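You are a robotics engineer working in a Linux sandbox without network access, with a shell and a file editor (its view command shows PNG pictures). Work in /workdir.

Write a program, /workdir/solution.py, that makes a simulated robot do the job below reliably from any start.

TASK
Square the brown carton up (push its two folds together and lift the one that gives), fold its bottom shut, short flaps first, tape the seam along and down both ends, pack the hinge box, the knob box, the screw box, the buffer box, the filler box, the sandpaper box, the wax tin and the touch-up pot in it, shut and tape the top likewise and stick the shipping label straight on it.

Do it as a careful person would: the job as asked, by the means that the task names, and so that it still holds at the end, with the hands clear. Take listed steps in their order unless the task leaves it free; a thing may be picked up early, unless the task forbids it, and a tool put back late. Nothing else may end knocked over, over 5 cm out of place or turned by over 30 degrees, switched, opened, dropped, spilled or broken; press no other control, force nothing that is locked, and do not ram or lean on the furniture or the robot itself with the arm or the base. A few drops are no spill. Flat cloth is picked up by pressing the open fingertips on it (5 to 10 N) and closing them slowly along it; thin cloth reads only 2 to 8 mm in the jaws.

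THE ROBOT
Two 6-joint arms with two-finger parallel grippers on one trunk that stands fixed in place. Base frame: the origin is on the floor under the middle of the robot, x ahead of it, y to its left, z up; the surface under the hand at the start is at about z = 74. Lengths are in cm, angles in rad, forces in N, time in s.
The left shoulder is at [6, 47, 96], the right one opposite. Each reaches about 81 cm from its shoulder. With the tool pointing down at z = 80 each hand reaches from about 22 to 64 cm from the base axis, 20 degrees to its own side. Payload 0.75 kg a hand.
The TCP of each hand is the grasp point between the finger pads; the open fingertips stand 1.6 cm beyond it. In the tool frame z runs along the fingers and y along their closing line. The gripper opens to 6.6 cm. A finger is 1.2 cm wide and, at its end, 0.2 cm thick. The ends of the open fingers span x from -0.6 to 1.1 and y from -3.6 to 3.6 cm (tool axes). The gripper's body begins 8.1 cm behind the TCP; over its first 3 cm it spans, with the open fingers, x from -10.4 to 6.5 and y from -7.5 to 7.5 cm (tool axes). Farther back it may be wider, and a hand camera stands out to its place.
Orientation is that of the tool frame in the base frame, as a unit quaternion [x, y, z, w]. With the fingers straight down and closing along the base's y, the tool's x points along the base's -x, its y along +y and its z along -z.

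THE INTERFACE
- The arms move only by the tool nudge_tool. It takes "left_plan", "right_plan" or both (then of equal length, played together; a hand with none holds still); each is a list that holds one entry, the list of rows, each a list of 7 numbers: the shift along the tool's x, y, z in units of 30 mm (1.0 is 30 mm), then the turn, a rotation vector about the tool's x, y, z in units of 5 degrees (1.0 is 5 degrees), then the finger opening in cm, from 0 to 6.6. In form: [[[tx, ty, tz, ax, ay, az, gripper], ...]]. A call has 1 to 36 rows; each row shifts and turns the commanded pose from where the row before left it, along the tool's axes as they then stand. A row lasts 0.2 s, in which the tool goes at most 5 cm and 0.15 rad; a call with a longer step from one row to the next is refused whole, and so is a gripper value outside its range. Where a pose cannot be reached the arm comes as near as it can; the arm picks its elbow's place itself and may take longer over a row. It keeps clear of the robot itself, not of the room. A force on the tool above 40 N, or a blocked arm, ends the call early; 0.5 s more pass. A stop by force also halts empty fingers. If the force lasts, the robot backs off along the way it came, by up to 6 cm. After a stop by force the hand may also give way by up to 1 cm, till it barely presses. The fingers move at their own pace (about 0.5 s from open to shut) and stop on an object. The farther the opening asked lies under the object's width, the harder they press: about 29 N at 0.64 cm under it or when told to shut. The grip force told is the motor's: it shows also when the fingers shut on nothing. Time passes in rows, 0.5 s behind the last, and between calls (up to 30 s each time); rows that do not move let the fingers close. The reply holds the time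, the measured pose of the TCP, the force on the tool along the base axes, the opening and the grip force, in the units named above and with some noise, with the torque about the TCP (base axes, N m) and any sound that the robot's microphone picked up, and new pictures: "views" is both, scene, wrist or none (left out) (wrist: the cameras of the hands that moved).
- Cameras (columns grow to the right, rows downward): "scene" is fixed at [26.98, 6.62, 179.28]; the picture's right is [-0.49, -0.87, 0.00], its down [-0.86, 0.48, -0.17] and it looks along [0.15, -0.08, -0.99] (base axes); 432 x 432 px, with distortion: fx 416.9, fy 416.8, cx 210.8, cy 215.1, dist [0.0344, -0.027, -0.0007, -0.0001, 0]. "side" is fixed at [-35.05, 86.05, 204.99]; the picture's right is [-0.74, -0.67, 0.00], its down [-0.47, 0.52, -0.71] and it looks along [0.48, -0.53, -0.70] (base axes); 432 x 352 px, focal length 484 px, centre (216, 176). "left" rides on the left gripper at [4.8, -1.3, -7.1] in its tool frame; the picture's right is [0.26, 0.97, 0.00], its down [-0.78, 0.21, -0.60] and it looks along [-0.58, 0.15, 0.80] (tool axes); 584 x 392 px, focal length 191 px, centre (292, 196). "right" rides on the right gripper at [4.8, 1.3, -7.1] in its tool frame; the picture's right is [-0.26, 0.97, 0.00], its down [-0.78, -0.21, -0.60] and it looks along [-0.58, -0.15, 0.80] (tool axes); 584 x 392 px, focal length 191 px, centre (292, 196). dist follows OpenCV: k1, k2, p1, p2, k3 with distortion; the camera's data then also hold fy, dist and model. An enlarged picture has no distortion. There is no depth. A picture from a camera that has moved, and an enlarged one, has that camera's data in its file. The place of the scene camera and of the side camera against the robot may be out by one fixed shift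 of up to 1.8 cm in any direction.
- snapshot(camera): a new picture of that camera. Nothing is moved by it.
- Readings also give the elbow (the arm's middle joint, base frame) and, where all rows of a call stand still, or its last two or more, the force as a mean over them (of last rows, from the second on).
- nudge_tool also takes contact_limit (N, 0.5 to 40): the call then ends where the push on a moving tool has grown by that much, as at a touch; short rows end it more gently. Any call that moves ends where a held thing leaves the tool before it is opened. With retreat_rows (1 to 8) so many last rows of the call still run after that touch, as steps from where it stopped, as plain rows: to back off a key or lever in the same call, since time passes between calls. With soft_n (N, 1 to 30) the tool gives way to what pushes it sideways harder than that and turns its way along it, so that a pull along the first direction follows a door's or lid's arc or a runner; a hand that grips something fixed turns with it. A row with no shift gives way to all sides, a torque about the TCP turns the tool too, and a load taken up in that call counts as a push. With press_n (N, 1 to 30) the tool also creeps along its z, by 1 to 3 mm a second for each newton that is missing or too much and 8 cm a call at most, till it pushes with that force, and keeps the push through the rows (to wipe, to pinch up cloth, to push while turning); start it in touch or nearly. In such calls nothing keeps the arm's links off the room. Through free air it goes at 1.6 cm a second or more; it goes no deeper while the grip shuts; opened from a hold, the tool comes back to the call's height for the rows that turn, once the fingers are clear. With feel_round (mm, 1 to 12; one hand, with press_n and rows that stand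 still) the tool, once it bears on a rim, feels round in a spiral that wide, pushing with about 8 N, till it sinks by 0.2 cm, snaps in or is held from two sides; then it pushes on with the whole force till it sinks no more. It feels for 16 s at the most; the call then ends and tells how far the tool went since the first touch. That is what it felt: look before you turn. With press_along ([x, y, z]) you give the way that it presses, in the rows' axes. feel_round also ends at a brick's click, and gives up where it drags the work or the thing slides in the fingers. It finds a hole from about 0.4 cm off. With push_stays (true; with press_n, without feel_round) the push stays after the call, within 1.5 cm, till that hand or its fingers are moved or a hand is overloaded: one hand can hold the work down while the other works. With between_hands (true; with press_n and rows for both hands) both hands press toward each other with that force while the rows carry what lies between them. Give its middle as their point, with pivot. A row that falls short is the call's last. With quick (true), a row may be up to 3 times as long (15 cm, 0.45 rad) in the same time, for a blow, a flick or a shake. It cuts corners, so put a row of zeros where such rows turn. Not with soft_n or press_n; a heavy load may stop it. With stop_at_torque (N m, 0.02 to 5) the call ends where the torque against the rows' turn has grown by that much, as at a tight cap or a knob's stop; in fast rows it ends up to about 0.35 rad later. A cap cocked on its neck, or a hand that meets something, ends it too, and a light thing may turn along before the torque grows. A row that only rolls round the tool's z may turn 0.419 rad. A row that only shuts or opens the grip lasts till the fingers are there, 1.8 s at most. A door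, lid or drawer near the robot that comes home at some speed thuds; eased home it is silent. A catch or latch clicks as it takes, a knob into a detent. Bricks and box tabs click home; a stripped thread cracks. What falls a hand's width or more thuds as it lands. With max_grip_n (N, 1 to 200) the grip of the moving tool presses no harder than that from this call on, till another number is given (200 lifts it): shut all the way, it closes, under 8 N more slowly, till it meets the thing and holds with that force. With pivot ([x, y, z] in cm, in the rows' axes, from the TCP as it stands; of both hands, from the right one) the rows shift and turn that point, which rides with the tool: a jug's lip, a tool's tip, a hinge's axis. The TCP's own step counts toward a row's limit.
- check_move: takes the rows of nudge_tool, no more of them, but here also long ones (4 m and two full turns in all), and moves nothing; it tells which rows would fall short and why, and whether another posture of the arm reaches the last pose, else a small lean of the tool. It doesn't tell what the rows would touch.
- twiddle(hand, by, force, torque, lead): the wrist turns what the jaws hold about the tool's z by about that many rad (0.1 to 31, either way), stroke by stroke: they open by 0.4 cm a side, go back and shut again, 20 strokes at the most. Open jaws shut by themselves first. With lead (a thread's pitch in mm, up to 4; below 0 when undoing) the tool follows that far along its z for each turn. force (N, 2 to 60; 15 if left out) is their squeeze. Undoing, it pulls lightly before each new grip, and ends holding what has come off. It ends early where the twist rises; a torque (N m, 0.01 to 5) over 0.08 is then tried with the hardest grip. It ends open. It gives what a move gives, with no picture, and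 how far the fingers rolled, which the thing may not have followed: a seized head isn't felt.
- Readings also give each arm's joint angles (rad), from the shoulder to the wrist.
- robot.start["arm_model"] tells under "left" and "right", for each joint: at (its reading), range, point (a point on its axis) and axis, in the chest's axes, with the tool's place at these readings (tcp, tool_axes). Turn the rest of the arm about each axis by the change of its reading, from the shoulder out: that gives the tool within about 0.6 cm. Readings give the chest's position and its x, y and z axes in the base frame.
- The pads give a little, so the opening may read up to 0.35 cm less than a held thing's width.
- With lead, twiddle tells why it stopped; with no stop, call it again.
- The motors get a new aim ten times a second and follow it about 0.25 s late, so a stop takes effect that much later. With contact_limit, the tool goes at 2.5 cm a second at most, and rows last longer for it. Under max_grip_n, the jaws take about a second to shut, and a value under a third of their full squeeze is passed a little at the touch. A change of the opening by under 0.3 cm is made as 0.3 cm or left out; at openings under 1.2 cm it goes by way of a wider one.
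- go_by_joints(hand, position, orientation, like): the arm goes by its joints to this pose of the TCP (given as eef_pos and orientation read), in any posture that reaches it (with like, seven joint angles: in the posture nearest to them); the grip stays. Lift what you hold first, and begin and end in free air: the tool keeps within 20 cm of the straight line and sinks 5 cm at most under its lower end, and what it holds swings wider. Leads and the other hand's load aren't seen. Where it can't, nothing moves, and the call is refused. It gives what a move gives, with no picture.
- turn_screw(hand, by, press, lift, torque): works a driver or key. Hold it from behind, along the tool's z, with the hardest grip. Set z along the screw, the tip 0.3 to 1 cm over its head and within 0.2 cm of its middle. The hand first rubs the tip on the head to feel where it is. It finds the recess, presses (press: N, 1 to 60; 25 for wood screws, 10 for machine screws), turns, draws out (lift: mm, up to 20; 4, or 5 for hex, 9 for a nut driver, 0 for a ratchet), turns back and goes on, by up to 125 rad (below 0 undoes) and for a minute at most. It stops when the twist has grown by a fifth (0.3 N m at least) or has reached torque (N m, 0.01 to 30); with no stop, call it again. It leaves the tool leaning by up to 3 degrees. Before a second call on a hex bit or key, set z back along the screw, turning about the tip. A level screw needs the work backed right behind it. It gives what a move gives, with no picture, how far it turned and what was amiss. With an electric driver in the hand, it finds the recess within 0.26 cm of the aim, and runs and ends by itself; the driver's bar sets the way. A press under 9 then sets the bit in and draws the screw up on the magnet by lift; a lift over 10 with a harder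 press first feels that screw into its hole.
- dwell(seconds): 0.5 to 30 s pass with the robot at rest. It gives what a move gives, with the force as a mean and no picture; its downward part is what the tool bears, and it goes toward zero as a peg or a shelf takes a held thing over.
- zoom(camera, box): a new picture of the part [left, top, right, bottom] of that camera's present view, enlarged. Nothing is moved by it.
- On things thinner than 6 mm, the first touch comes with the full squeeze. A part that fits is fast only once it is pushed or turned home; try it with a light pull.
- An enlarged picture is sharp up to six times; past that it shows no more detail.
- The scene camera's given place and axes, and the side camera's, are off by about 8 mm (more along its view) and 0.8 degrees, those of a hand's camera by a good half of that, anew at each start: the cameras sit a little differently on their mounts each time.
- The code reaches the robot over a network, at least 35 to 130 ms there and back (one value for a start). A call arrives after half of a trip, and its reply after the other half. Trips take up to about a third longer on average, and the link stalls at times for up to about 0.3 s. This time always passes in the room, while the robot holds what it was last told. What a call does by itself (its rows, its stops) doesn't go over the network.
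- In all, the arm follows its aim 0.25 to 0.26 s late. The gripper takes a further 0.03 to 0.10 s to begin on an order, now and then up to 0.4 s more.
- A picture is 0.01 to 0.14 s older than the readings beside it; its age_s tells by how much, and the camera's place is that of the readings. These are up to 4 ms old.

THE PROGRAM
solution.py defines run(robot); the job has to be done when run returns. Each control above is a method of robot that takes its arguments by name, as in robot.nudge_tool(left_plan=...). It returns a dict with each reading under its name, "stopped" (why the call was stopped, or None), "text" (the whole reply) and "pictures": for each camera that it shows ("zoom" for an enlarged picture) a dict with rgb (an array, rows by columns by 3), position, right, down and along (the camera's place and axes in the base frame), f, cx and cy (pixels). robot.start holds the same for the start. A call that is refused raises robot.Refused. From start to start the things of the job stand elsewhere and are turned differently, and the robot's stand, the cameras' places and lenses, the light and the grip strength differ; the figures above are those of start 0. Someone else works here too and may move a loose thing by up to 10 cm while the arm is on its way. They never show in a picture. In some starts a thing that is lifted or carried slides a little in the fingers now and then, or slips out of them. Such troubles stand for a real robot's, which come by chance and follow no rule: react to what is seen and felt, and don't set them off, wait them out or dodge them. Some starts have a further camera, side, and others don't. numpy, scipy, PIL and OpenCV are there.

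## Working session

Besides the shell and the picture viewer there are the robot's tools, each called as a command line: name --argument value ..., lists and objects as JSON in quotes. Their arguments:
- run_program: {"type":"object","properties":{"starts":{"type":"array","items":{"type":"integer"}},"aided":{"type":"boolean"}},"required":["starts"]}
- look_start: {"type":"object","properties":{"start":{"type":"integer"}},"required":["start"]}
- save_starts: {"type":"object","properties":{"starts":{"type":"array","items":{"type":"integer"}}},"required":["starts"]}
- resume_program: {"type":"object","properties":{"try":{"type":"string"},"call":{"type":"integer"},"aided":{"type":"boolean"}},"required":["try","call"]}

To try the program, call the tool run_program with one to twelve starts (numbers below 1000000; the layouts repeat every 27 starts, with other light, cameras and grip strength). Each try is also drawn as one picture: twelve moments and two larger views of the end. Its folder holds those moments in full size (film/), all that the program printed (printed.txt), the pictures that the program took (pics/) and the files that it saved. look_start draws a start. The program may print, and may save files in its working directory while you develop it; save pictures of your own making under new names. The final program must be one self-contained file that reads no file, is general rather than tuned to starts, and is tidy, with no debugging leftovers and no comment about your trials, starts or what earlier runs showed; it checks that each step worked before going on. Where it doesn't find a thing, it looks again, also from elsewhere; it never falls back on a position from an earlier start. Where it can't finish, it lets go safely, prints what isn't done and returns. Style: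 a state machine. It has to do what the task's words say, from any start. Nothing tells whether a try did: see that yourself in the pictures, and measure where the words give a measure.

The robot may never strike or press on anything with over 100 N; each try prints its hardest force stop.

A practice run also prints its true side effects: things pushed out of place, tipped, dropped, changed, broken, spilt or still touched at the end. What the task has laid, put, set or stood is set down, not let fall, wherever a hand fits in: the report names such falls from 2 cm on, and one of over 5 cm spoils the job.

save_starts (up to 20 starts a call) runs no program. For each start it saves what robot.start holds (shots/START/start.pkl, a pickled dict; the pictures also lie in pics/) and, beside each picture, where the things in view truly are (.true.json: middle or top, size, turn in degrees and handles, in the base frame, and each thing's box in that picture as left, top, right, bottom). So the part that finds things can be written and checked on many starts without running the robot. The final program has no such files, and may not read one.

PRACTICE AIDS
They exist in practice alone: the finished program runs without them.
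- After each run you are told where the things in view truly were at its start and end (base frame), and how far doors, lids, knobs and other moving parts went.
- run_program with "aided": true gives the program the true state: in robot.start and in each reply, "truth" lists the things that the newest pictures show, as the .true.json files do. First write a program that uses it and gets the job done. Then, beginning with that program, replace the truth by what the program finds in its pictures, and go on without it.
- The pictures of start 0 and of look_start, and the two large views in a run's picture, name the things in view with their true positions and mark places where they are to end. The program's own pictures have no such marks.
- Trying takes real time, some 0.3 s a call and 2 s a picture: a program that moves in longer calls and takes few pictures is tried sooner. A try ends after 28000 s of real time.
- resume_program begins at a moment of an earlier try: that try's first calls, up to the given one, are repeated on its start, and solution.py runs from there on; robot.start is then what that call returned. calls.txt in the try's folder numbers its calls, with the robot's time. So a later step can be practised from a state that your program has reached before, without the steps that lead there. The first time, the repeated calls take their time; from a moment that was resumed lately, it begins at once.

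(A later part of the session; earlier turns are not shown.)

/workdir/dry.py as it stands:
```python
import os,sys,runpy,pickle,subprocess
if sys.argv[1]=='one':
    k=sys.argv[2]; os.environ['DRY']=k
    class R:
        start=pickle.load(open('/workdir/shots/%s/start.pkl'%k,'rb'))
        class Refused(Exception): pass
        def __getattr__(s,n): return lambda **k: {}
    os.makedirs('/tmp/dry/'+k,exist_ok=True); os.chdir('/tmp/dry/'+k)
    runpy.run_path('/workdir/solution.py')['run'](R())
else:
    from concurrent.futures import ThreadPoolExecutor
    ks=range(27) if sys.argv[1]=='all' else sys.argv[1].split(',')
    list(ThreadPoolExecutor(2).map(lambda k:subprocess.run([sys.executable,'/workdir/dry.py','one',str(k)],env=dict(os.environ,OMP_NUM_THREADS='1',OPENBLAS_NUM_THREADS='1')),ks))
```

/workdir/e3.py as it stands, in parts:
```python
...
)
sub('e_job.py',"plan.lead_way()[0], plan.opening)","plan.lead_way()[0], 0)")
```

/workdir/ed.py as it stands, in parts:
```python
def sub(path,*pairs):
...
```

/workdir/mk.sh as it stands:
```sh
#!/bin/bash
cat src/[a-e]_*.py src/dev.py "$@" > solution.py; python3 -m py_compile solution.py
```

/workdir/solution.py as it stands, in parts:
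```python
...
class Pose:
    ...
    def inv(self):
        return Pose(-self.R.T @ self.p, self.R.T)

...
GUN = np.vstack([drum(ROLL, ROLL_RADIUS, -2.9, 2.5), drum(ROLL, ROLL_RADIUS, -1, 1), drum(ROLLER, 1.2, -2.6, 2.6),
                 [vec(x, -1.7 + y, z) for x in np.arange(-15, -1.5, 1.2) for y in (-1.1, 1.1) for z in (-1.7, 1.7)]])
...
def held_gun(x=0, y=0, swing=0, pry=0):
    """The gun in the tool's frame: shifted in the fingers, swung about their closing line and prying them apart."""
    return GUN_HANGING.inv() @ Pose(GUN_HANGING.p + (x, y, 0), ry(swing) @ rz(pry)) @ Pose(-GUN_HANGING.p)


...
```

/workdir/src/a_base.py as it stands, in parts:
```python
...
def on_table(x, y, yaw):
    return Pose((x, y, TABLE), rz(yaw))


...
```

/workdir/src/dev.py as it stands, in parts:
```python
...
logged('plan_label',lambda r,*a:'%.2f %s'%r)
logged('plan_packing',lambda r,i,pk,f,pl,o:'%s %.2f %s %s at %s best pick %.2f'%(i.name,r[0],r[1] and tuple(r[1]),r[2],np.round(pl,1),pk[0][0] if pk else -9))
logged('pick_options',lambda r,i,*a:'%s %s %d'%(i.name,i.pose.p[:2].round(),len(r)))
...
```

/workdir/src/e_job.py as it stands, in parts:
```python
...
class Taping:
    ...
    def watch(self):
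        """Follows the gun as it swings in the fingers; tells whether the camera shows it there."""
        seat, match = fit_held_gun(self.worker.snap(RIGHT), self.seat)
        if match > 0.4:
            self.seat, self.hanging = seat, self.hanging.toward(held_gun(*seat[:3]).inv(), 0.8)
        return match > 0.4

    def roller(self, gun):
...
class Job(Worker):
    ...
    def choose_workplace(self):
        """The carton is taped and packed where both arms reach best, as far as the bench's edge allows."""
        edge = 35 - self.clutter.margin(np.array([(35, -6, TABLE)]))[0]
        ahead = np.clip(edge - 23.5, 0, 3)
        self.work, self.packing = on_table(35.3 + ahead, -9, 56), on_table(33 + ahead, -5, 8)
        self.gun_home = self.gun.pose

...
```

```bash
cd /workdir && python3 - <<'EOF'
from ed import sub
sub('e_job.py','on_table(33 + ahead, -5, 8)','on_table(33 + ahead / 6, -5 + ahead / 3, 8)')
EOF
./mk.sh x0.py && SWING=-18 ./dr.sh 6,15,0,12 | grep -v stow:; for k in 6 15; do echo == $k; awk '/^STATE pack/{p=1} /^STATE fold_short/{p=0} p' /tmp/dry/$k/log.txt | grep -E "plan_packing|plan_setting|plan_drag|^STATE" | awk '/^STATE/{if(l)print l; l=""; next} /plan_packing/{l=$0; next} {if(l)print l; l=""; print}' | sed 's/  PLAN plan_//; s/ best pick//' | cut -c1-110; done; grep -h "WARN stow" /tmp/dry/*/log.txt | sed -E 's/ at [0-9]+\/[0-9]+//g' | tr ';' '\n' | sed -E 's/ *WARN stow:[0-9]+//' | awk '{v=$NF; $NF=""; n[$0]++; if(!($0 in m)||v<m[$0])m[$0]=v} END{for(k in n)print k,n[k],m[k]}' | sort | head -30; cat x.py
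```

```text
drag:1891 left/screw box: 15
drag:1894 left/screw box: 15
lay:1767 hands/: 6 15 0 12
lay:1767 right singular; hands/: 6 15 0 12
make_way:2186 hands/: 6 15 0 12
stand:2100 left/robot's stand: 12
take_label:2344 right/shipping label: 6 15 0
tape:2190 hands/: 6 15 0 12
tape:2198 hands/: 6 15 0 12
turn_over:2239 right slack: 6 15
turn_over:2242 right slack: 6 15
== 6
packing sandpaper box 4.10 ('left', -6, 180, 9) (1, 19, -8) at [-3.5 7.6 0.6] 1.40 0.1s
packing buffer box 4.28 ('left', -24, 180, 0) (-1, 19, 0) at [3.5 -8.4 0.6] 1.53 0.2s
packing wax tin 4.63 ('left', -24, 60, 0) (1, 19, 0) at [3.5 8.6 0.6] 2.00 0.7s
packing hinge box 5.37 ('left', 6, 0, 0) (1, 19, 0) at [3.7 0. 0.6] 2.00 0.3s
packing knob box 4.84 ('left', 24, 90, 0) (1, 19, 0) at [-3.7 0. 0.6] 2.00 0.5s
packing filler box 0.07 ('left', -30, 204, -17) (-1, 19, 0) at [-3.5 -7.6 0.6] -0.55 0.1s
setting_aside filler box 2.24 ('left', -30, 204, -17) [64. 12.] -> [48. 28.5] 0.4s
packing filler box 3.98 ('left', -30, 0, 0) (-1, 19, 0) at [-3.5 -7.6 0.6] 2.00 0.2s
packing screw box 5.38 ('left', 6, 0, 0) (1, 19, 0) at [-3.5 0. 4.6] 2.00 0.3s
packing touch-up pot 4.50 ('left', 30, 255, 0) (1, 19, 0) at [3.5 0. 4.2] 1.70 0.3s
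== 15
packing filler box 4.83 ('left', -6, 0, 0) (1, 19, -8) at [-3.5 7.6 0.6] 2.00 0.6s
packing sandpaper box 4.15 ('left', -18, 180, 0) (-1, 19, 0) at [3.5 -7.6 0.6] 1.80 0.2s
packing buffer box 4.63 ('left', -24, 180, 0) (1, 19, 0) at [3.5 8.4 0.6] 1.87 0.6s
packing wax tin 4.36 ('left', -36, 0, 0) (-1, 23, 0) at [-3.5 -8.6 0.6] 2.00 0.4s
packing hinge box 5.37 ('left', 6, 0, 0) (1, 19, 0) at [3.7 0. 0.6] 1.93 0.2s
packing knob box 4.84 ('left', 24, 0, 0) (1, 19, 0) at [-3.7 0. 0.6] 2.00 0.5s
packing touch-up pot 4.50 ('left', 30, 195, 0) (1, 19, 0) at [3.5 0. 4.2] 1.85 0.5s
packing screw box -inf None None at [-3.5 0. 4.6] -9.00 0.0s
setting_aside screw box -inf None [66. 12.] -> None 0.3s
dragging screw box 3.13 left [58.75 17.11 77.79] 0.2s
packing screw box 4.23 ('left', 12, 0, -9) (1, 19, 0) at [-3.5 0. 4.6] 1.32 0.2s
left/carton  42 0.1
right/carton  6 0.1
TRUE_ROLLER=True
STOP_AT=None
CUT=1500
PATIENCE=6
```

```bash
cd /workdir && for sw in -18 -10 -5 6; do echo "swing $sw"; STOP=return_gun; sed -i 's/^STOP_AT=None/STOP_AT="return_gun"/' solution.py; SWING=$sw python3 dry.py 0,6; awk '/^STATE tape/{p=1} p&&/WARN|TAPE/' /tmp/dry/0/log.txt | sed -E 's/ +WARN //; s/ at [0-9]+\/[0-9]+//' | awk '/TAPE/{k=$2$3; if(w)printf "%s[%s] ", k, w; w=""; next} {sub(/^[a-z_]+:[0-9]+ /,""); w=w" "$0} END{print w}' | cut -c1-700; done
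```

```text
swing -18
 hands/ 0.2 hands/ 0.2 hands/ 0.1 hands/ 0.4 hands/ 1.0 hands/ 1.1 hands/ 1.1 hands/ 0.5 hands/ 0.2 hands/ 0.2 hands/ 0.3 hands/ 0.2 hands/ 0.3 hands/ 0.1 hands/ 0.2
swing -10
 hands/ 0.2 hands/ 0.4 hands/ 0.4 hands/ 0.5 hands/ 1.2 hands/ 0.6 hands/ 0.5 hands/ 0.2 hands/ 0.2 hands/ 0.6 hands/ 1.0 hands/ 0.3
swing -5

swing 6
```

```bash
cd /workdir && python3 - <<'EOF'
from ed import sub
sub('e_job.py','''held_gun(*seat[:3]).inv(), 0.8)
''','''held_gun(*seat[:3]).inv(), 0.8)
            self.arm.load = self.hanging.inv() @ GUN
''')
EOF
./mk.sh x0.py; sed -i 's/^STOP_AT=None/STOP_AT="return_gun"/' solution.py; for sw in -18 -10 6; do echo "swing $sw"; SWING=$sw python3 dry.py 0,6; for k in 0 6; do awk '/^STATE tape/{p=1} p&&/WARN/' /tmp/dry/$k/log.txt | sed -E 's/ +WARN //; s/ at [0-9]+\/[0-9]+//' | tr '\n' ' ' | cut -c1-500; echo; done; done
```

```text
swing -18


swing -10


swing 6
```

```bash
cd /workdir && ./mk.sh x0.py; for sw in -18 -11; do echo "swing $sw"; SWING=$sw python3 dry.py 0,6; for k in 0 6; do awk '/^STATE tape/{p=1} /^STATE return_gun/{p=0} p&&/WARN/' /tmp/dry/$k/log.txt | sed -E 's/ +WARN //' | tr '\n' ' ' | cut -c1-500; echo; done; done; sed -n 1767p solution.py
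```

```text
swing -18
lay:1768 right singular 5 lay:1768 right singular 6 

lay:1768 right singular 6 lay:1768 right singular 7 

swing -11


                halfway = halfway()
```

```bash
cd /workdir && sed -i 's/CUT=1500/CUT=1350/' x.py && ./mk.sh x.py
```

```text
(no output)
```

run_program --starts '[135,139,141,142,144,145,148,150,153,155,158,161]' --aided true

```text
start 135: the program ran to its end; ended at 1174 s after 609 calls; force stops 0; side effects: none; picture: runs/093_start135/film.png
truly, at the start (base frame, cm): brown carton middle [41.0, -13.5, 74.2], turned -90.0 degrees; hinge box middle [32.4, 3.3, 75.8], turned 84.0 degrees; brown carton inside top [36.5, -13.5, 82.8], turned -90.0 degrees; knob box middle [61.9, 24.4, 76.0], turned -104.0 degrees; screw box middle [50.0, 20.0, 75.4], turned 102.0 degrees; buffer box middle [42.2, 18.4, 75.1], turned 163.0 degrees; filler box middle [48.0, 10.0, 75.1], turned -100.0 degrees; sandpaper box middle [31.8, 15.8, 75.2], turned -106.0 degrees; wax tin middle [60.7, 8.6, 75.3], turned -54.0 degrees; touch-up pot middle [63.3, -11.2, 76.0], turned 9.0 degrees; shipping label middle [65.5, -38.0, 81.5], turned -90.0 degrees; brown carton back wall middle [41.0, -30.5, 75.2], turned to 178.0 degrees (shut 90.0, open 0.0); brown carton front bottom flap middle [31.6, -13.5, 74.2], turned to 0.0 degrees (shut 90.0, open 0.0); brown carton back bottom flap middle [31.6, -30.5, 75.2], turned to 0.0 degrees (shut 90.0, open 0.0); brown carton left wall middle [41.0, -10.0, 74.9], turned to 2.0 degrees (shut 90.0, open 0.0); brown carton left bottom flap middle [32.0, -10.0, 74.9], turned to 0.0 degrees (shut 90.0, open 0.0)
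truly, at the end (base frame, cm): brown carton middle [41.4, -1.3, 79.2], turned -36.0 degrees; hinge box middle [38.7, -5.0, 76.1], turned -35.0 degrees; brown carton inside top [36.3, -8.3, 74.8], turned -36.0 degrees; knob box middle [34.3, -11.2, 76.3], turned -127.0 degrees; buffer box middle [34.2, -10.7, 79.4], turned -36.0 degrees; filler box middle [27.7, -6.4, 75.8], turned 147.0 degrees; sandpaper box middle [45.1, -9.6, 76.0], turned -51.0 degrees; wax tin middle [31.1, -0.3, 76.0], turned 133.0 degrees; touch-up pot middle [38.5, -5.0, 79.9], turned -42.0 degrees; shipping label middle [38.4, -5.1, 84.5], turned -125.0 degrees; end rail middle [39.0, 32.5, 84.3], turned -90.0 degrees; middle rail middle [45.5, 32.5, 84.3], turned -90.0 degrees; brown carton back top flap middle [33.7, -11.8, 84.3], turned to 89.9 degrees (shut 90.0, open 0.0); pin hinge middle [30.5, 29.7, 76.0], turned -90.0 degrees; pin hinge middle [30.5, 37.3, 76.0], turned -90.0 degrees; end rail middle [52.0, 32.5, 84.3], turned -90.0 degrees
truly, parts that move: brown carton back wall turns from 90 (shut) to 0 (open) degrees: 178 at the start, 45 to 178 on the way, 89.9 at the end; brown carton front bottom flap turns from 90 (shut) to 0 (open) degrees: 0 at the start, -0.1 to 90.7 on the way, 90 at the end; brown carton back bottom flap turns from 90 (shut) to 0 (open) degrees: 0 at the start, -2.5 to 90.8 on the way, 90.2 at the end; brown carton left wall turns from 90 (shut) to 0 (open) degrees: 2 at the start, 2 to 93.5 on the way, 90.1 at the end; brown carton left bottom flap turns from 90 (shut) to 0 (open) degrees: 0 at the start, 0 to 172 on the way, 89.7 at the end; brown carton right bottom flap turns from 90 (shut) to 0 (open) degrees: -0 at the start, -0 to 172 on the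 way, 89.7 at the end; brown carton right wall turns from 90 (shut) to 0 (open) degrees: 2 at the start, 2 to 135 on the way, 90.1 at the end; brown carton back top flap turns from 90 (shut) to 0 (open) degrees: 0 at the start, 0 to 90.3 on the way, 89.9 at the end

start 139: the program ran to its end; ended at 877 s after 481 calls; force stops 0; side effects: none; picture: runs/093_start139/film.png
truly, at the start (base frame, cm): brown carton middle [35.8, -15.6, 74.2], turned -90.0 degrees; hinge box middle [34.7, 16.6, 75.8], turned 121.0 degrees; brown carton inside top [31.3, -15.6, 82.8], turned -90.0 degrees; knob box middle [33.5, 3.8, 76.0], turned -55.0 degrees; screw box middle [57.4, -5.9, 75.4], turned -35.0 degrees; buffer box middle [39.5, 24.6, 75.1], turned -2.0 degrees; filler box middle [57.6, -20.7, 75.1], turned 93.0 degrees; sandpaper box middle [48.0, 22.0, 75.2], turned 88.0 degrees; wax tin middle [46.1, 8.0, 75.3], turned -178.0 degrees; touch-up pot middle [54.6, 13.8, 76.0], turned -64.0 degrees; shipping label middle [70.9, -40.3, 81.5], turned -99.0 degrees; end rail middle [39.0, 32.5, 84.3], turned -90.0 degrees; middle rail middle [45.5, 32.5, 84.3], turned -90.0 degrees; pin hinge middle [30.5, 29.7, 76.0], turned -90.0 degrees; brown carton left wall middle [35.8, -12.1, 74.9], turned to 2.0 degrees (shut 90.0, open 0.0); brown carton left bottom flap middle [26.8, -12.1, 74.9], turned to 0.0 degrees (shut 90.0, open 0.0)
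truly, at the end (base frame, cm): brown carton middle [41.5, -4.2, 79.2], turned -84.0 degrees; hinge box middle [36.4, -4.9, 76.2], turned 98.0 degrees; brown carton inside top [32.9, -5.0, 74.8], turned -84.0 degrees; knob box middle [29.4, -6.0, 76.4], turned -86.0 degrees; screw box middle [29.7, -13.7, 76.1], turned -87.0 degrees; buffer box middle [39.5, 24.6, 75.1], turned -2.0 degrees; filler box middle [28.4, 2.1, 75.8], turned 93.0 degrees; sandpaper box middle [37.1, -12.5, 76.0], turned -84.0 degrees; wax tin middle [35.2, 3.8, 76.0], turned 53.0 degrees; touch-up pot middle [36.2, -4.6, 80.0], turned -146.0 degrees; shipping label middle [70.9, -40.3, 81.5], turned -99.0 degrees; brown carton right top flap middle [34.2, -17.5, 88.2], turned to 0.1 degrees (shut 90.0, open 0.0); end rail middle [39.0, 32.5, 84.3], turned -90.0 degrees; middle rail middle [45.5, 32.5, 84.3], turned -90.0 degrees; brown carton left top flap middle [31.7, 6.8, 88.2], turned to 0.0 degrees (shut 90.0, open 0.0); brown carton back top flap middle [24.4, -6.5, 88.6], turned to 0.7 degrees (shut 90.0, open 0.0)
truly, parts that move: brown carton left wall turns from 90 (shut) to 0 (open) degrees: 2 at the start, 2 to 91.2 on the way, 87.7 at the end; brown carton left bottom flap turns from 90 (shut) to 0 (open) degrees: 0 at the start, 0 to 172 on the way, 90 at the end; brown carton front bottom flap turns from 90 (shut) to 0 (open) degrees: 0 at the start, 0 to 90.6 on the way, 90.3 at the end; brown carton back wall turns from 90 (shut) to 0 (open) degrees: 178 at the start, 45 to 178 on the way, 92.3 at the end; brown carton back top flap turns from 90 (shut) to 0 (open) degrees: 0 at the start, 0 to 0.7 on the way, 0.7 at the end; brown carton left top flap turns from 90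 (shut) to 0 (open) degrees: 0 at the start, 0 to 0 on the way, 0 at the end; brown carton front top flap turns from 90 (shut) to 0 (open) degrees: 0 at the start, -0.2 to 0.5 on the way, 0.5 at the end; brown carton back bottom flap turns from 90 (shut) to 0 (open) degrees: 0 at the start, -2.5 to 90.6 on the way, 90.2 at the end

start 141: the program ran to its end; ended at 1362 s after 862 calls; force stops 0; side effects: none; picture: runs/093_start141/film.png
truly, at the start (base frame, cm): brown carton middle [46.0, 1.5, 74.2], turned -90.0 degrees; hinge box middle [34.3, 21.9, 75.8], turned -177.0 degrees; brown carton inside top [41.5, 1.5, 82.8], turned -90.0 degrees; knob box middle [33.3, 35.2, 76.0], turned 141.0 degrees; screw box middle [52.7, 19.1, 75.4], turned -60.0 degrees; buffer box middle [43.7, 30.4, 75.1], turned 155.0 degrees; filler box middle [63.8, 11.6, 75.1], turned -111.0 degrees; sandpaper box middle [53.5, 37.5, 75.2], turned 166.0 degrees; wax tin middle [42.2, 18.2, 75.3], turned 173.0 degrees; touch-up pot middle [68.2, 30.5, 76.0], turned 52.0 degrees; shipping label middle [70.5, -23.0, 81.5], turned -90.0 degrees; end rail middle [44.0, 47.5, 84.3], turned -90.0 degrees; pin hinge middle [35.5, 44.7, 76.0], turned -90.0 degrees; middle rail middle [50.5, 47.5, 84.3], turned -90.0 degrees; brown carton front bottom flap middle [36.6, 1.5, 74.2], turned to 0.0 degrees (shut 90.0, open 0.0); brown carton left bottom flap middle [37.0, 5.0, 74.9], turned to 0.0 degrees (shut 90.0, open 0.0)
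truly, at the end (base frame, cm): brown carton middle [43.6, -1.8, 79.2], turned -37.0 degrees; hinge box middle [40.4, -6.1, 76.1], turned 145.0 degrees; brown carton inside top [38.4, -8.7, 74.8], turned -37.0 degrees; knob box middle [36.0, -11.9, 76.3], turned 49.0 degrees; screw box middle [36.2, -11.7, 79.7], turned -37.0 degrees; buffer box middle [46.8, -11.2, 75.8], turned -38.0 degrees; filler box middle [41.4, -16.3, 75.8], turned -38.0 degrees; sandpaper box middle [29.1, -7.8, 76.0], turned 139.0 degrees; wax tin middle [32.7, -0.7, 76.0], turned 16.0 degrees; touch-up pot middle [40.4, -6.4, 79.9], turned 33.0 degrees; shipping label middle [70.5, -23.0, 81.5], turned -90.0 degrees; brown carton left top flap middle [32.2, -4.1, 83.9], turned to 90.0 degrees (shut 90.0, open 0.0); brown carton left wall middle [28.7, -1.6, 79.2], turned to 88.9 degrees (shut 90.0, open 0.0); brown carton back top flap middle [36.0, -12.4, 84.3], turned to 89.6 degrees (shut 90.0, open 0.0); brown carton back wall middle [33.5, -15.9, 79.2], turned to 91.1 degrees (shut 90.0, open 0.0); brown carton front top flap middle [41.0, -5.2, 84.3], turned to 90.3 degrees (shut 90.0, open 0.0)
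truly, parts that move: brown carton front bottom flap turns from 90 (shut) to 0 (open) degrees: 0 at the start, -1.2 to 90 on the way, 90 at the end; brown carton left bottom flap turns from 90 (shut) to 0 (open) degrees: 0 at the start, 0 to 172 on the way, 89.8 at the end; brown carton back bottom flap turns from 90 (shut) to 0 (open) degrees: 0 at the start, -2.6 to 90.6 on the way, 90 at the end; brown carton right bottom flap turns from 90 (shut) to 0 (open) degrees: -0 at the start, -0 to 172 on the way, 95 at the end; brown carton back wall turns from 90 (shut) to 0 (open) degrees: 178 at the start, 45 to 178 on the way, 91.1 at the end; brown carton right wall turns from 90 (shut) to 0 (open) degrees: 2 at the start, 2 to 135 on the way, 88.9 at the end; brown carton right top flap turns from 90 (shut) to 0 (open) degrees: -0 at the start, -0 to 143.9 on the way, 90 at the end; brown carton back top flap turns from 90 (shut) to 0 (open) degrees: 0 at the start, -0.6 to 90.1 on the way, 89.6 at the end

start 142: the program ran to its end; ended at 1379 s after 841 calls; force stops 0; side effects: none; picture: runs/093_start142/film.png
truly, at the start (base frame, cm): brown carton middle [42.2, 0.3, 74.2], turned -74.0 degrees; hinge box middle [41.8, 24.3, 75.8], turned -117.0 degrees; brown carton inside top [38.0, -0.9, 82.8], turned -74.0 degrees; knob box middle [33.5, 30.2, 76.0], turned -86.0 degrees; screw box middle [66.4, 22.1, 75.4], turned -13.0 degrees; buffer box middle [65.8, 11.8, 75.1], turned 99.0 degrees; filler box middle [61.5, 36.7, 75.1], turned -67.0 degrees; sandpaper box middle [33.3, 37.8, 75.2], turned 0.0 degrees; wax tin middle [55.0, 18.7, 75.3], turned 57.0 degrees; touch-up pot middle [53.1, 27.0, 76.0], turned 51.0 degrees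; shipping label middle [72.2, -22.4, 81.5], turned -75.0 degrees; brown carton front bottom flap middle [33.2, -2.3, 74.2], turned to 0.0 degrees (shut 90.0, open 0.0); brown carton left bottom flap middle [32.6, 1.2, 74.9], turned to 0.0 degrees (shut 90.0, open 0.0); brown carton left wall middle [41.3, 3.7, 74.9], turned to 2.0 degrees (shut 90.0, open 0.0); brown carton back bottom flap middle [37.9, -18.6, 75.2], turned to 0.0 degrees (shut 90.0, open 0.0); brown carton back wall middle [46.9, -16.0, 75.2], turned to 178.0 degrees (shut 90.0, open 0.0)
truly, at the end (base frame, cm): brown carton middle [43.9, -0.6, 79.2], turned -35.0 degrees; hinge box middle [40.9, -5.3, 76.1], turned 147.0 degrees; brown carton inside top [38.9, -7.7, 74.8], turned -35.0 degrees; knob box middle [36.8, -11.4, 76.3], turned -126.0 degrees; screw box middle [33.5, -1.0, 76.1], turned 143.0 degrees; buffer box middle [36.6, -10.7, 79.4], turned 143.0 degrees; filler box middle [30.6, -6.8, 75.8], turned -40.0 degrees; sandpaper box middle [43.8, -15.7, 76.0], turned -34.0 degrees; wax tin middle [48.2, -10.4, 76.0], turned 128.0 degrees; touch-up pot middle [40.9, -5.2, 79.9], turned 17.0 degrees; shipping label middle [41.6, -4.0, 84.5], turned -122.0 degrees; brown carton front top flap middle [41.4, -4.2, 84.3], turned to 90.3 degrees (shut 90.0, open 0.0); brown carton right top flap middle [45.5, -12.5, 83.9], turned to 90.0 degrees (shut 90.0, open 0.0); brown carton back top flap middle [36.8, -11.6, 84.3], turned to 90.0 degrees (shut 90.0, open 0.0); brown carton left top flap middle [32.7, -3.3, 83.9], turned to 90.0 degrees (shut 90.0, open 0.0); brown carton right wall middle [49.1, -14.9, 79.2], turned to 88.4 degrees (shut 90.0, open 0.0)
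truly, parts that move: brown carton front bottom flap turns from 90 (shut) to 0 (open) degrees: 0 at the start, -1.4 to 90.2 on the way, 90 at the end; brown carton left bottom flap turns from 90 (shut) to 0 (open) degrees: 0 at the start, 0 to 172 on the way, 89.7 at the end; brown carton left wall turns from 90 (shut) to 0 (open) degrees: 2 at the start, 2 to 92.6 on the way, 88.4 at the end; brown carton back bottom flap turns from 90 (shut) to 0 (open) degrees: 0 at the start, -2.6 to 90.6 on the way, 90 at the end; brown carton back wall turns from 90 (shut) to 0 (open) degrees: 178 at the start, 46.4 to 178 on the way, 91.6 at the end; brown carton right bottom flap turns from 90 (shut) to 0 (open) degrees: -0 at the start, -0.1 to 172 on the way, 89.7 at the end; brown carton left top flap turns from 90 (shut) to 0 (open) degrees: 0 at the start, 0 to 137.5 on the way, 90 at the end; brown carton back top flap turns from 90 (shut) to 0 (open) degrees: 0 at the start, -0.5 to 90.3 on the way, 90 at the end

start 144: the program ran to its end; ended at 1039 s after 560 calls; force stops 0; side effects: none; picture: runs/093_start144/film.png
truly, at the start (base frame, cm): brown carton middle [41.1, -4.1, 74.2], turned -85.0 degrees; hinge box middle [60.8, 7.6, 75.8], turned -72.0 degrees; brown carton inside top [36.6, -4.5, 82.8], turned -85.0 degrees; knob box middle [29.3, 10.0, 76.0], turned 34.0 degrees; screw box middle [62.0, -5.6, 75.4], turned 67.0 degrees; buffer box middle [34.7, 19.7, 75.1], turned 12.0 degrees; filler box middle [31.5, 29.0, 75.1], turned -56.0 degrees; sandpaper box middle [42.8, 31.7, 75.2], turned 105.0 degrees; wax tin middle [58.5, 25.1, 75.3], turned -159.0 degrees; touch-up pot middle [45.4, 18.6, 76.0], turned -157.0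 degrees; shipping label middle [70.3, -30.8, 81.5], turned -91.0 degrees; end rail middle [39.0, 42.5, 84.3], turned -90.0 degrees; middle rail middle [45.5, 42.5, 84.3], turned -90.0 degrees; brown carton back bottom flap middle [33.1, -21.8, 75.2], turned to 0.0 degrees (shut 90.0, open 0.0); brown carton front bottom flap middle [31.7, -4.9, 74.2], turned to 0.0 degrees (shut 90.0, open 0.0); brown carton back wall middle [42.5, -21.0, 75.2], turned to 178.0 degrees (shut 90.0, open 0.0)
truly, at the end (base frame, cm): brown carton middle [41.7, -1.3, 79.2], turned -36.0 degrees; hinge box middle [38.8, -5.6, 76.3], turned -31.0 degrees; brown carton inside top [36.7, -8.4, 74.8], turned -36.0 degrees; knob box middle [34.2, -11.9, 76.3], turned -35.0 degrees; screw box middle [34.0, -11.6, 79.7], turned 154.0 degrees; buffer box middle [32.2, -0.8, 75.8], turned -36.0 degrees; filler box middle [28.4, -7.0, 75.8], turned -36.0 degrees; sandpaper box middle [45.9, -9.8, 76.0], turned -40.0 degrees; wax tin middle [41.6, -16.1, 76.0], turned 109.0 degrees; touch-up pot middle [38.2, -5.9, 80.1], turned -98.0 degrees; shipping label middle [39.1, -5.1, 84.5], turned 55.0 degrees; end rail middle [39.0, 42.5, 84.3], turned -90.0 degrees; middle rail middle [45.5, 42.5, 84.3], turned -90.0 degrees; brown carton back top flap middle [34.3, -12.0, 84.3], turned to 89.9 degrees (shut 90.0, open 0.0); pin hinge middle [30.5, 39.7, 76.0], turned -90.0 degrees; brown carton back wall middle [31.7, -15.5, 79.2], turned to 90.7 degrees (shut 90.0, open 0.0)
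truly, parts that move: brown carton back bottom flap turns from 90 (shut) to 0 (open) degrees: 0 at the start, -2.5 to 90.6 on the way, 90.2 at the end; brown carton front bottom flap turns from 90 (shut) to 0 (open) degrees: 0 at the start, -1.4 to 90.3 on the way, 90 at the end; brown carton back wall turns from 90 (shut) to 0 (open) degrees: 178 at the start, 45 to 178 on the way, 90.7 at the end; brown carton left bottom flap turns from 90 (shut) to 0 (open) degrees: 0 at the start, 0 to 172 on the way, 89.8 at the end; brown carton left wall turns from 90 (shut) to 0 (open) degrees: 2 at the start, 2 to 90.1 on the way, 89.3 at the end; brown carton right wall turns from 90 (shut) to 0 (open) degrees: 2 at the start, 2 to 135 on the way, 89.3 at the end; brown carton back top flap turns from 90 (shut) to 0 (open) degrees: 0 at the start, 0 to 90.3 on the way, 89.9 at the end; brown carton front top flap turns from 90 (shut) to 0 (open) degrees: 0 at the start, 0 to 90.3 on the way, 90.3 at the end

start 145: the program ran to its end; ended at 1328 s after 738 calls; force stops 0; side effects: none; picture: runs/093_start145/film.png
truly, at the start (base frame, cm): brown carton middle [41.0, -8.5, 74.2], turned -90.0 degrees; hinge box middle [29.5, 26.0, 75.8], turned -100.0 degrees; brown carton inside top [36.5, -8.5, 82.8], turned -90.0 degrees; knob box middle [52.4, 16.8, 76.0], turned 166.0 degrees; screw box middle [64.5, 10.2, 75.4], turned 28.0 degrees; buffer box middle [41.7, 11.1, 75.1], turned 179.0 degrees; filler box middle [58.2, -5.4, 75.1], turned -78.0 degrees; sandpaper box middle [49.1, 25.8, 75.2], turned 78.0 degrees; wax tin middle [60.9, -14.8, 75.3], turned 74.0 degrees; touch-up pot middle [61.9, 24.5, 76.0], turned -57.0 degrees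; shipping label middle [65.5, -33.0, 81.5], turned -90.0 degrees; brown carton back bottom flap middle [31.6, -25.5, 75.2], turned to 0.0 degrees (shut 90.0, open 0.0); brown carton front bottom flap middle [31.6, -8.5, 74.2], turned to 0.0 degrees (shut 90.0, open 0.0); brown carton left bottom flap middle [32.0, -5.0, 74.9], turned to 0.0 degrees (shut 90.0, open 0.0); end rail middle [39.0, 37.5, 84.3], turned -90.0 degrees; brown carton back wall middle [41.0, -25.5, 75.2], turned to 178.0 degrees (shut 90.0, open 0.0)
truly, at the end (base frame, cm): brown carton middle [41.2, -1.9, 79.2], turned -36.0 degrees; hinge box middle [38.2, -6.3, 76.1], turned 145.0 degrees; brown carton inside top [36.1, -8.9, 74.8], turned -36.0 degrees; knob box middle [33.9, -11.9, 76.3], turned 143.0 degrees; screw box middle [34.3, -11.6, 79.7], turned -33.0 degrees; buffer box middle [44.8, -11.1, 75.8], turned -40.0 degrees; filler box middle [39.8, -16.0, 75.8], turned 142.0 degrees; sandpaper box middle [27.1, -8.2, 76.0], turned 139.0 degrees; wax tin middle [30.9, -1.7, 76.0], turned -142.0 degrees; touch-up pot middle [38.2, -5.7, 79.9], turned -92.0 degrees; shipping label middle [38.7, -5.9, 84.5], turned -125.0 degrees; end rail middle [39.0, 37.5, 84.3], turned -90.0 degrees; middle rail middle [45.5, 37.5, 84.3], turned -90.0 degrees; brown carton back top flap middle [33.7, -12.6, 84.3], turned to 89.8 degrees (shut 90.0, open 0.0); pin hinge middle [30.5, 34.7, 76.0], turned -90.0 degrees; pin hinge middle [30.5, 42.3, 76.0], turned -90.0 degrees
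truly, parts that move: brown carton back bottom flap turns from 90 (shut) to 0 (open) degrees: 0 at the start, -2.6 to 90.6 on the way, 90.3 at the end; brown carton front bottom flap turns from 90 (shut) to 0 (open) degrees: 0 at the start, -1.4 to 90.5 on the way, 90 at the end; brown carton left bottom flap turns from 90 (shut) to 0 (open) degrees: 0 at the start, 0 to 172 on the way, 89.7 at the end; brown carton back wall turns from 90 (shut) to 0 (open) degrees: 178 at the start, 45 to 178 on the way, 90.6 at the end; brown carton right top flap turns from 90 (shut) to 0 (open) degrees: -0 at the start, -0 to 143.9 on the way, 90 at the end; brown carton back top flap turns from 90 (shut) to 0 (open) degrees: 0 at the start, 0 to 90.2 on the way, 89.8 at the end; brown carton left wall turns from 90 (shut) to 0 (open) degrees: 2 at the start, 2 to 93.9 on the way, 89.4 at the end; brown carton front top flap turns from 90 (shut) to 0 (open) degrees: 0 at the start, 0 to 90.3 on the way, 90.3 at the end

start 148: the program ran to its end; ended at 949 s after 502 calls; force stops 9, the hardest at 40 N; side effects: none; picture: runs/093_start148/film.png
truly, at the start (base frame, cm): brown carton middle [41.0, -13.5, 74.2], turned -90.0 degrees; hinge box middle [31.5, 6.5, 75.8], turned -87.0 degrees; brown carton inside top [36.5, -13.5, 82.8], turned -90.0 degrees; knob box middle [45.9, 24.0, 76.0], turned -177.0 degrees; screw box middle [40.0, 6.5, 75.4], turned -92.0 degrees; buffer box middle [40.4, 14.0, 75.1], turned 61.0 degrees; filler box middle [64.7, 18.9, 75.1], turned -102.0 degrees; sandpaper box middle [56.9, 17.6, 75.2], turned 157.0 degrees; wax tin middle [57.8, -1.7, 75.3], turned -89.0 degrees; touch-up pot middle [57.1, 8.9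, 76.0], turned -59.0 degrees; shipping label middle [65.5, -38.0, 81.5], turned -90.0 degrees; end rail middle [39.0, 32.5, 84.3], turned -90.0 degrees; middle rail middle [45.5, 32.5, 84.3], turned -90.0 degrees; brown carton back bottom flap middle [31.6, -30.5, 75.2], turned to 0.0 degrees (shut 90.0, open 0.0); brown carton back wall middle [41.0, -30.5, 75.2], turned to 178.0 degrees (shut 90.0, open 0.0); brown carton front bottom flap middle [31.6, -13.5, 74.2], turned to 0.0 degrees (shut 90.0, open 0.0)
truly, at the end (base frame, cm): brown carton middle [39.1, 1.9, 87.6], turned 30.0 degrees; hinge box middle [63.0, 33.3, 75.8], turned 166.0 degrees; brown carton inside top [34.8, 9.5, 92.1], turned 30.0 degrees; knob box middle [45.8, 24.3, 76.0], turned 178.0 degrees; screw box middle [60.4, 42.3, 75.4], turned 175.0 degrees; buffer box middle [41.5, 14.2, 75.1], turned 62.0 degrees; filler box middle [64.7, 18.9, 75.1], turned -102.0 degrees; sandpaper box middle [56.9, 17.6, 75.2], turned 157.0 degrees; wax tin middle [58.3, -2.0, 75.3], turned -88.0 degrees; touch-up pot middle [57.1, 8.9, 76.0], turned -59.0 degrees; shipping label middle [65.5, -38.0, 81.5], turned -90.0 degrees; brown carton back bottom flap middle [33.0, 13.5, 92.7], turned to 90.8 degrees (shut 90.0, open 0.0); brown carton back wall middle [30.9, 17.2, 87.6], turned to 91.6 degrees (shut 90.0, open 0.0); end rail middle [39.0, 32.5, 84.3], turned -90.0 degrees; brown carton right bottom flap middle [42.0, 13.7, 91.0], turned to 107.4 degrees (shut 90.0, open 0.0); middle rail middle [45.5, 32.5, 84.3], turned -90.0 degrees
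truly, parts that move: brown carton back bottom flap turns from 90 (shut) to 0 (open) degrees: 0 at the start, -2.5 to 90.9 on the way, 90.8 at the end; brown carton back wall turns from 90 (shut) to 0 (open) degrees: 178 at the start, 45 to 178 on the way, 91.6 at the end; brown carton front bottom flap turns from 90 (shut) to 0 (open) degrees: 0 at the start, -1.4 to 90.7 on the way, 90.1 at the end; brown carton left bottom flap turns from 90 (shut) to 0 (open) degrees: 0 at the start, 0 to 172 on the way, 104 at the end; brown carton left wall turns from 90 (shut) to 0 (open) degrees: 2 at the start, 2 to 94.6 on the way, 88.4 at the end; brown carton back top flap turns from 90 (shut) to 0 (open) degrees: 0 at the start, 0 to 0 on the way, 0 at the end; brown carton left top flap turns from 90 (shut) to 0 (open) degrees: 0 at the start, 0 to 0 on the way, -0 at the end; brown carton front top flap turns from 90 (shut) to 0 (open) degrees: 0 at the start, -0.1 to 1.2 on the way, 0 at the end

start 150: the program ran to its end; ended at 905 s after 506 calls; force stops 0; side effects: none; picture: runs/093_start150/film.png
truly, at the start (base frame, cm): brown carton middle [46.0, 1.5, 74.2], turned -90.0 degrees; hinge box middle [32.9, 19.0, 75.8], turned 73.0 degrees; brown carton inside top [41.5, 1.5, 82.8], turned -90.0 degrees; knob box middle [32.4, 32.3, 76.0], turned 118.0 degrees; screw box middle [66.3, 12.0, 75.4], turned 46.0 degrees; buffer box middle [46.3, 35.9, 75.1], turned 18.0 degrees; filler box middle [53.5, 21.5, 75.1], turned -87.0 degrees; sandpaper box middle [54.4, 37.0, 75.2], turned 88.0 degrees; wax tin middle [44.5, 26.7, 75.3], turned -158.0 degrees; touch-up pot middle [65.8, 36.7, 76.0], turned 157.0 degrees; shipping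 label middle [70.5, -23.0, 81.5], turned -90.0 degrees; end rail middle [44.0, 47.5, 84.3], turned -90.0 degrees; middle rail middle [50.5, 47.5, 84.3], turned -90.0 degrees; end rail middle [57.0, 47.5, 84.3], turned -90.0 degrees; brown carton front bottom flap middle [36.6, 1.5, 74.2], turned to 0.0 degrees (shut 90.0, open 0.0); brown carton left bottom flap middle [37.0, 5.0, 74.9], turned to 0.0 degrees (shut 90.0, open 0.0)
truly, at the end (base frame, cm): brown carton middle [39.2, -2.7, 79.3], turned -100.0 degrees; hinge box middle [34.8, -2.2, 76.2], turned -98.0 degrees; brown carton inside top [30.6, -1.2, 74.8], turned -100.0 degrees; knob box middle [27.4, -0.8, 76.3], turned -9.0 degrees; screw box middle [66.3, 12.0, 75.4], turned 46.0 degrees; buffer box middle [33.2, -10.4, 75.8], turned -101.0 degrees; filler box middle [29.0, 6.6, 75.8], turned 80.0 degrees; sandpaper box middle [35.8, 5.5, 76.0], turned 80.0 degrees; wax tin middle [26.0, -9.8, 76.0], turned -78.0 degrees; touch-up pot middle [34.6, -1.9, 80.0], turned -136.0 degrees; shipping label middle [70.5, -23.0, 81.5], turned -90.0 degrees; brown carton right top flap middle [28.4, -13.6, 88.2], turned to -0.1 degrees (shut 90.0, open 0.0); brown carton left top flap middle [32.6, 10.4, 88.2], turned to 0.3 degrees (shut 90.0, open 0.0); end rail middle [44.0, 47.5, 84.3], turned -90.0 degrees; pin hinge middle [35.5, 44.7, 76.0], turned -90.0 degrees; brown carton right wall middle [28.4, -13.6, 79.2], turned to 87.7 degrees (shut 90.0, open 0.0)
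truly, parts that move: brown carton front bottom flap turns from 90 (shut) to 0 (open) degrees: 0 at the start, -1.4 to 90.6 on the way, 90.3 at the end; brown carton left bottom flap turns from 90 (shut) to 0 (open) degrees: 0 at the start, 0 to 172 on the way, 90 at the end; brown carton back bottom flap turns from 90 (shut) to 0 (open) degrees: 0 at the start, -2.5 to 90.7 on the way, 90.3 at the end; brown carton right bottom flap turns from 90 (shut) to 0 (open) degrees: -0 at the start, -0 to 172 on the way, 90 at the end; brown carton back wall turns from 90 (shut) to 0 (open) degrees: 178 at the start, 45 to 178 on the way, 92.3 at the end; brown carton right wall turns from 90 (shut) to 0 (open) degrees: 2 at the start, 2 to 135 on the way, 87.7 at the end; brown carton right top flap turns from 90 (shut) to 0 (open) degrees: -0 at the start, -0.1 to -0 on the way, -0.1 at the end; brown carton back top flap turns from 90 (shut) to 0 (open) degrees: 0 at the start, 0 to 0.6 on the way, 0.6 at the end

start 153: the program ran to its end; ended at 1394 s after 821 calls; force stops 0; side effects: kit gun is still touched; picture: runs/093_start153/film.png
truly, at the start (base frame, cm): brown carton middle [42.7, -16.7, 74.2], turned -81.0 degrees; hinge box middle [28.8, 6.7, 75.8], turned 73.0 degrees; brown carton inside top [38.3, -17.4, 82.8], turned -81.0 degrees; knob box middle [36.9, 11.1, 76.0], turned -87.0 degrees; screw box middle [43.3, 1.2, 75.4], turned 5.0 degrees; buffer box middle [55.8, 23.5, 75.1], turned 148.0 degrees; filler box middle [29.6, 20.0, 75.1], turned 147.0 degrees; sandpaper box middle [52.2, 15.0, 75.2], turned -159.0 degrees; wax tin middle [60.3, -16.9, 75.3], turned -32.0 degrees; touch-up pot middle [61.1, 4.0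, 76.0], turned 55.0 degrees; shipping label middle [62.7, -37.4, 81.5], turned -79.0 degrees; brown carton back wall middle [45.3, -33.5, 75.2], turned to 178.0 degrees (shut 90.0, open 0.0); brown carton back bottom flap middle [36.1, -34.9, 75.2], turned to 0.0 degrees (shut 90.0, open 0.0); brown carton back top flap middle [54.6, -32.0, 75.2], turned to 0.0 degrees (shut 90.0, open 0.0); brown carton right bottom flap middle [37.0, -38.3, 74.5], turned to -0.0 degrees (shut 90.0, open 0.0); brown carton right top flap middle [54.8, -35.5, 74.5], turned to -0.0 degrees (shut 90.0, open 0.0)
truly, at the end (base frame, cm): brown carton middle [42.0, -3.4, 79.2], turned -35.0 degrees; hinge box middle [39.2, -7.6, 76.1], turned -34.0 degrees; brown carton inside top [37.0, -10.5, 74.8], turned -35.0 degrees; knob box middle [34.8, -13.7, 76.3], turned 58.0 degrees; screw box middle [35.0, -13.3, 79.7], turned -32.0 degrees; buffer box middle [31.8, -3.2, 75.8], turned 148.0 degrees; filler box middle [28.8, -9.1, 75.8], turned 141.0 degrees; sandpaper box middle [45.1, -12.0, 76.0], turned -39.0 degrees; wax tin middle [41.4, -18.1, 76.0], turned -82.0 degrees; touch-up pot middle [39.3, -7.9, 79.9], turned 54.0 degrees; shipping label middle [62.7, -37.4, 81.5], turned -79.0 degrees; red tape gun middle [31.1, -6.3, 105.8], turned -58.0 degrees; end rail middle [39.0, 32.5, 84.3], turned -90.0 degrees; brown carton left top flap middle [30.6, -6.0, 83.9], turned to 90.0 degrees (shut 90.0, open 0.0); brown carton front top flap middle [39.5, -7.0, 84.3], turned to 90.3 degrees (shut 90.0, open 0.0); middle rail middle [45.5, 32.5, 84.3], turned -90.0 degrees
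truly, parts that move: brown carton back wall turns from 90 (shut) to 0 (open) degrees: 178 at the start, 45 to 178 on the way, 90.4 at the end; brown carton back bottom flap turns from 90 (shut) to 0 (open) degrees: 0 at the start, -2.5 to 90.7 on the way, 90.2 at the end; brown carton back top flap turns from 90 (shut) to 0 (open) degrees: 0 at the start, 0 to 90.3 on the way, 90 at the end; brown carton right bottom flap turns from 90 (shut) to 0 (open) degrees: -0 at the start, -0 to 172 on the way, 89.7 at the end; brown carton right top flap turns from 90 (shut) to 0 (open) degrees: -0 at the start, -0 to 139.6 on the way, 90 at the end; brown carton left bottom flap turns from 90 (shut) to 0 (open) degrees: 0 at the start, 0 to 172 on the way, 89.7 at the end; brown carton front bottom flap turns from 90 (shut) to 0 (open) degrees: 0 at the start, -1.2 to 90.6 on the way, 90 at the end; brown carton left wall turns from 90 (shut) to 0 (open) degrees: 2 at the start, 2 to 90.8 on the way, 89.7 at the end

start 155: the program ran to its end; ended at 1006 s after 565 calls; force stops 0; side effects: none; picture: runs/093_start155/film.png
truly, at the start (base frame, cm): brown carton middle [50.9, -4.2, 74.2], turned -92.0 degrees; hinge box middle [36.2, 17.1, 75.8], turned -97.0 degrees; brown carton inside top [46.4, -4.0, 82.8], turned -92.0 degrees; knob box middle [29.5, 28.4, 76.0], turned 119.0 degrees; screw box middle [45.9, 24.8, 75.4], turned -104.0 degrees; buffer box middle [29.4, 2.6, 75.1], turned -45.0 degrees; filler box middle [45.3, 12.4, 75.1], turned 8.0 degrees; sandpaper box middle [53.2, 28.4, 75.2], turned -94.0 degrees; wax tin middle [63.0, 23.6, 75.3], turned -58.0 degrees; touch-up pot middle [55.3, 17.7, 76.0], turned 18.0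 degrees; shipping label middle [72.2, -26.4, 81.5], turned -120.0 degrees; brown carton front bottom flap middle [41.5, -3.9, 74.2], turned to 0.0 degrees (shut 90.0, open 0.0); brown carton left bottom flap middle [42.0, -0.4, 74.9], turned to 0.0 degrees (shut 90.0, open 0.0); brown carton back bottom flap middle [40.9, -20.8, 75.2], turned to 0.0 degrees (shut 90.0, open 0.0); brown carton right bottom flap middle [41.2, -24.4, 74.5], turned to -0.0 degrees (shut 90.0, open 0.0); brown carton left wall middle [51.0, -0.7, 74.9], turned to 2.0 degrees (shut 90.0, open 0.0)
truly, at the end (base frame, cm): brown carton middle [40.5, -1.6, 79.2], turned -35.0 degrees; brown carton inside top [35.6, -8.7, 74.8], turned -35.0 degrees; knob box middle [33.9, -12.2, 76.3], turned 55.0 degrees; screw box middle [34.3, -12.0, 79.7], turned 145.0 degrees; buffer box middle [31.3, -1.7, 75.8], turned 143.0 degrees; filler box middle [27.9, -7.4, 75.8], turned -41.0 degrees; sandpaper box middle [44.6, -10.2, 76.0], turned -30.0 degrees; wax tin middle [41.5, -17.2, 76.0], turned -93.0 degrees; touch-up pot middle [37.6, -5.8, 80.1], turned -15.0 degrees; shipping label middle [37.8, -5.4, 84.5], turned -124.0 degrees; end rail middle [39.0, 42.5, 84.3], turned -90.0 degrees; middle rail middle [45.5, 42.5, 84.3], turned -90.0 degrees; brown carton back top flap middle [33.3, -12.4, 84.3], turned to 89.8 degrees (shut 90.0, open 0.0); pin hinge middle [30.5, 39.7, 76.0], turned -90.0 degrees; brown carton back wall middle [30.9, -16.0, 79.2], turned to 91.1 degrees (shut 90.0, open 0.0); brown carton right top flap middle [42.1, -13.3, 83.9], turned to 90.0 degrees (shut 90.0, open 0.0)
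truly, parts that move: brown carton front bottom flap turns from 90 (shut) to 0 (open) degrees: 0 at the start, 0 to 90.7 on the way, 90 at the end; brown carton left bottom flap turns from 90 (shut) to 0 (open) degrees: 0 at the start, 0 to 172 on the way, 89.7 at the end; brown carton back bottom flap turns from 90 (shut) to 0 (open) degrees: 0 at the start, -2.6 to 90.7 on the way, 90 at the end; brown carton right bottom flap turns from 90 (shut) to 0 (open) degrees: -0 at the start, -0 to 172 on the way, 89.7 at the end; brown carton left wall turns from 90 (shut) to 0 (open) degrees: 2 at the start, 2 to 91.8 on the way, 88.9 at the end; brown carton right wall turns from 90 (shut) to 0 (open) degrees: 2 at the start, 2 to 135 on the way, 88.9 at the end; brown carton back top flap turns from 90 (shut) to 0 (open) degrees: 0 at the start, 0 to 90.3 on the way, 89.8 at the end; brown carton back wall turns from 90 (shut) to 0 (open) degrees: 178 at the start, 45 to 178 on the way, 91.1 at the end

start 158: the program ran to its end; ended at 1043 s after 577 calls; force stops 0; side effects: none; picture: runs/093_start158/film.png
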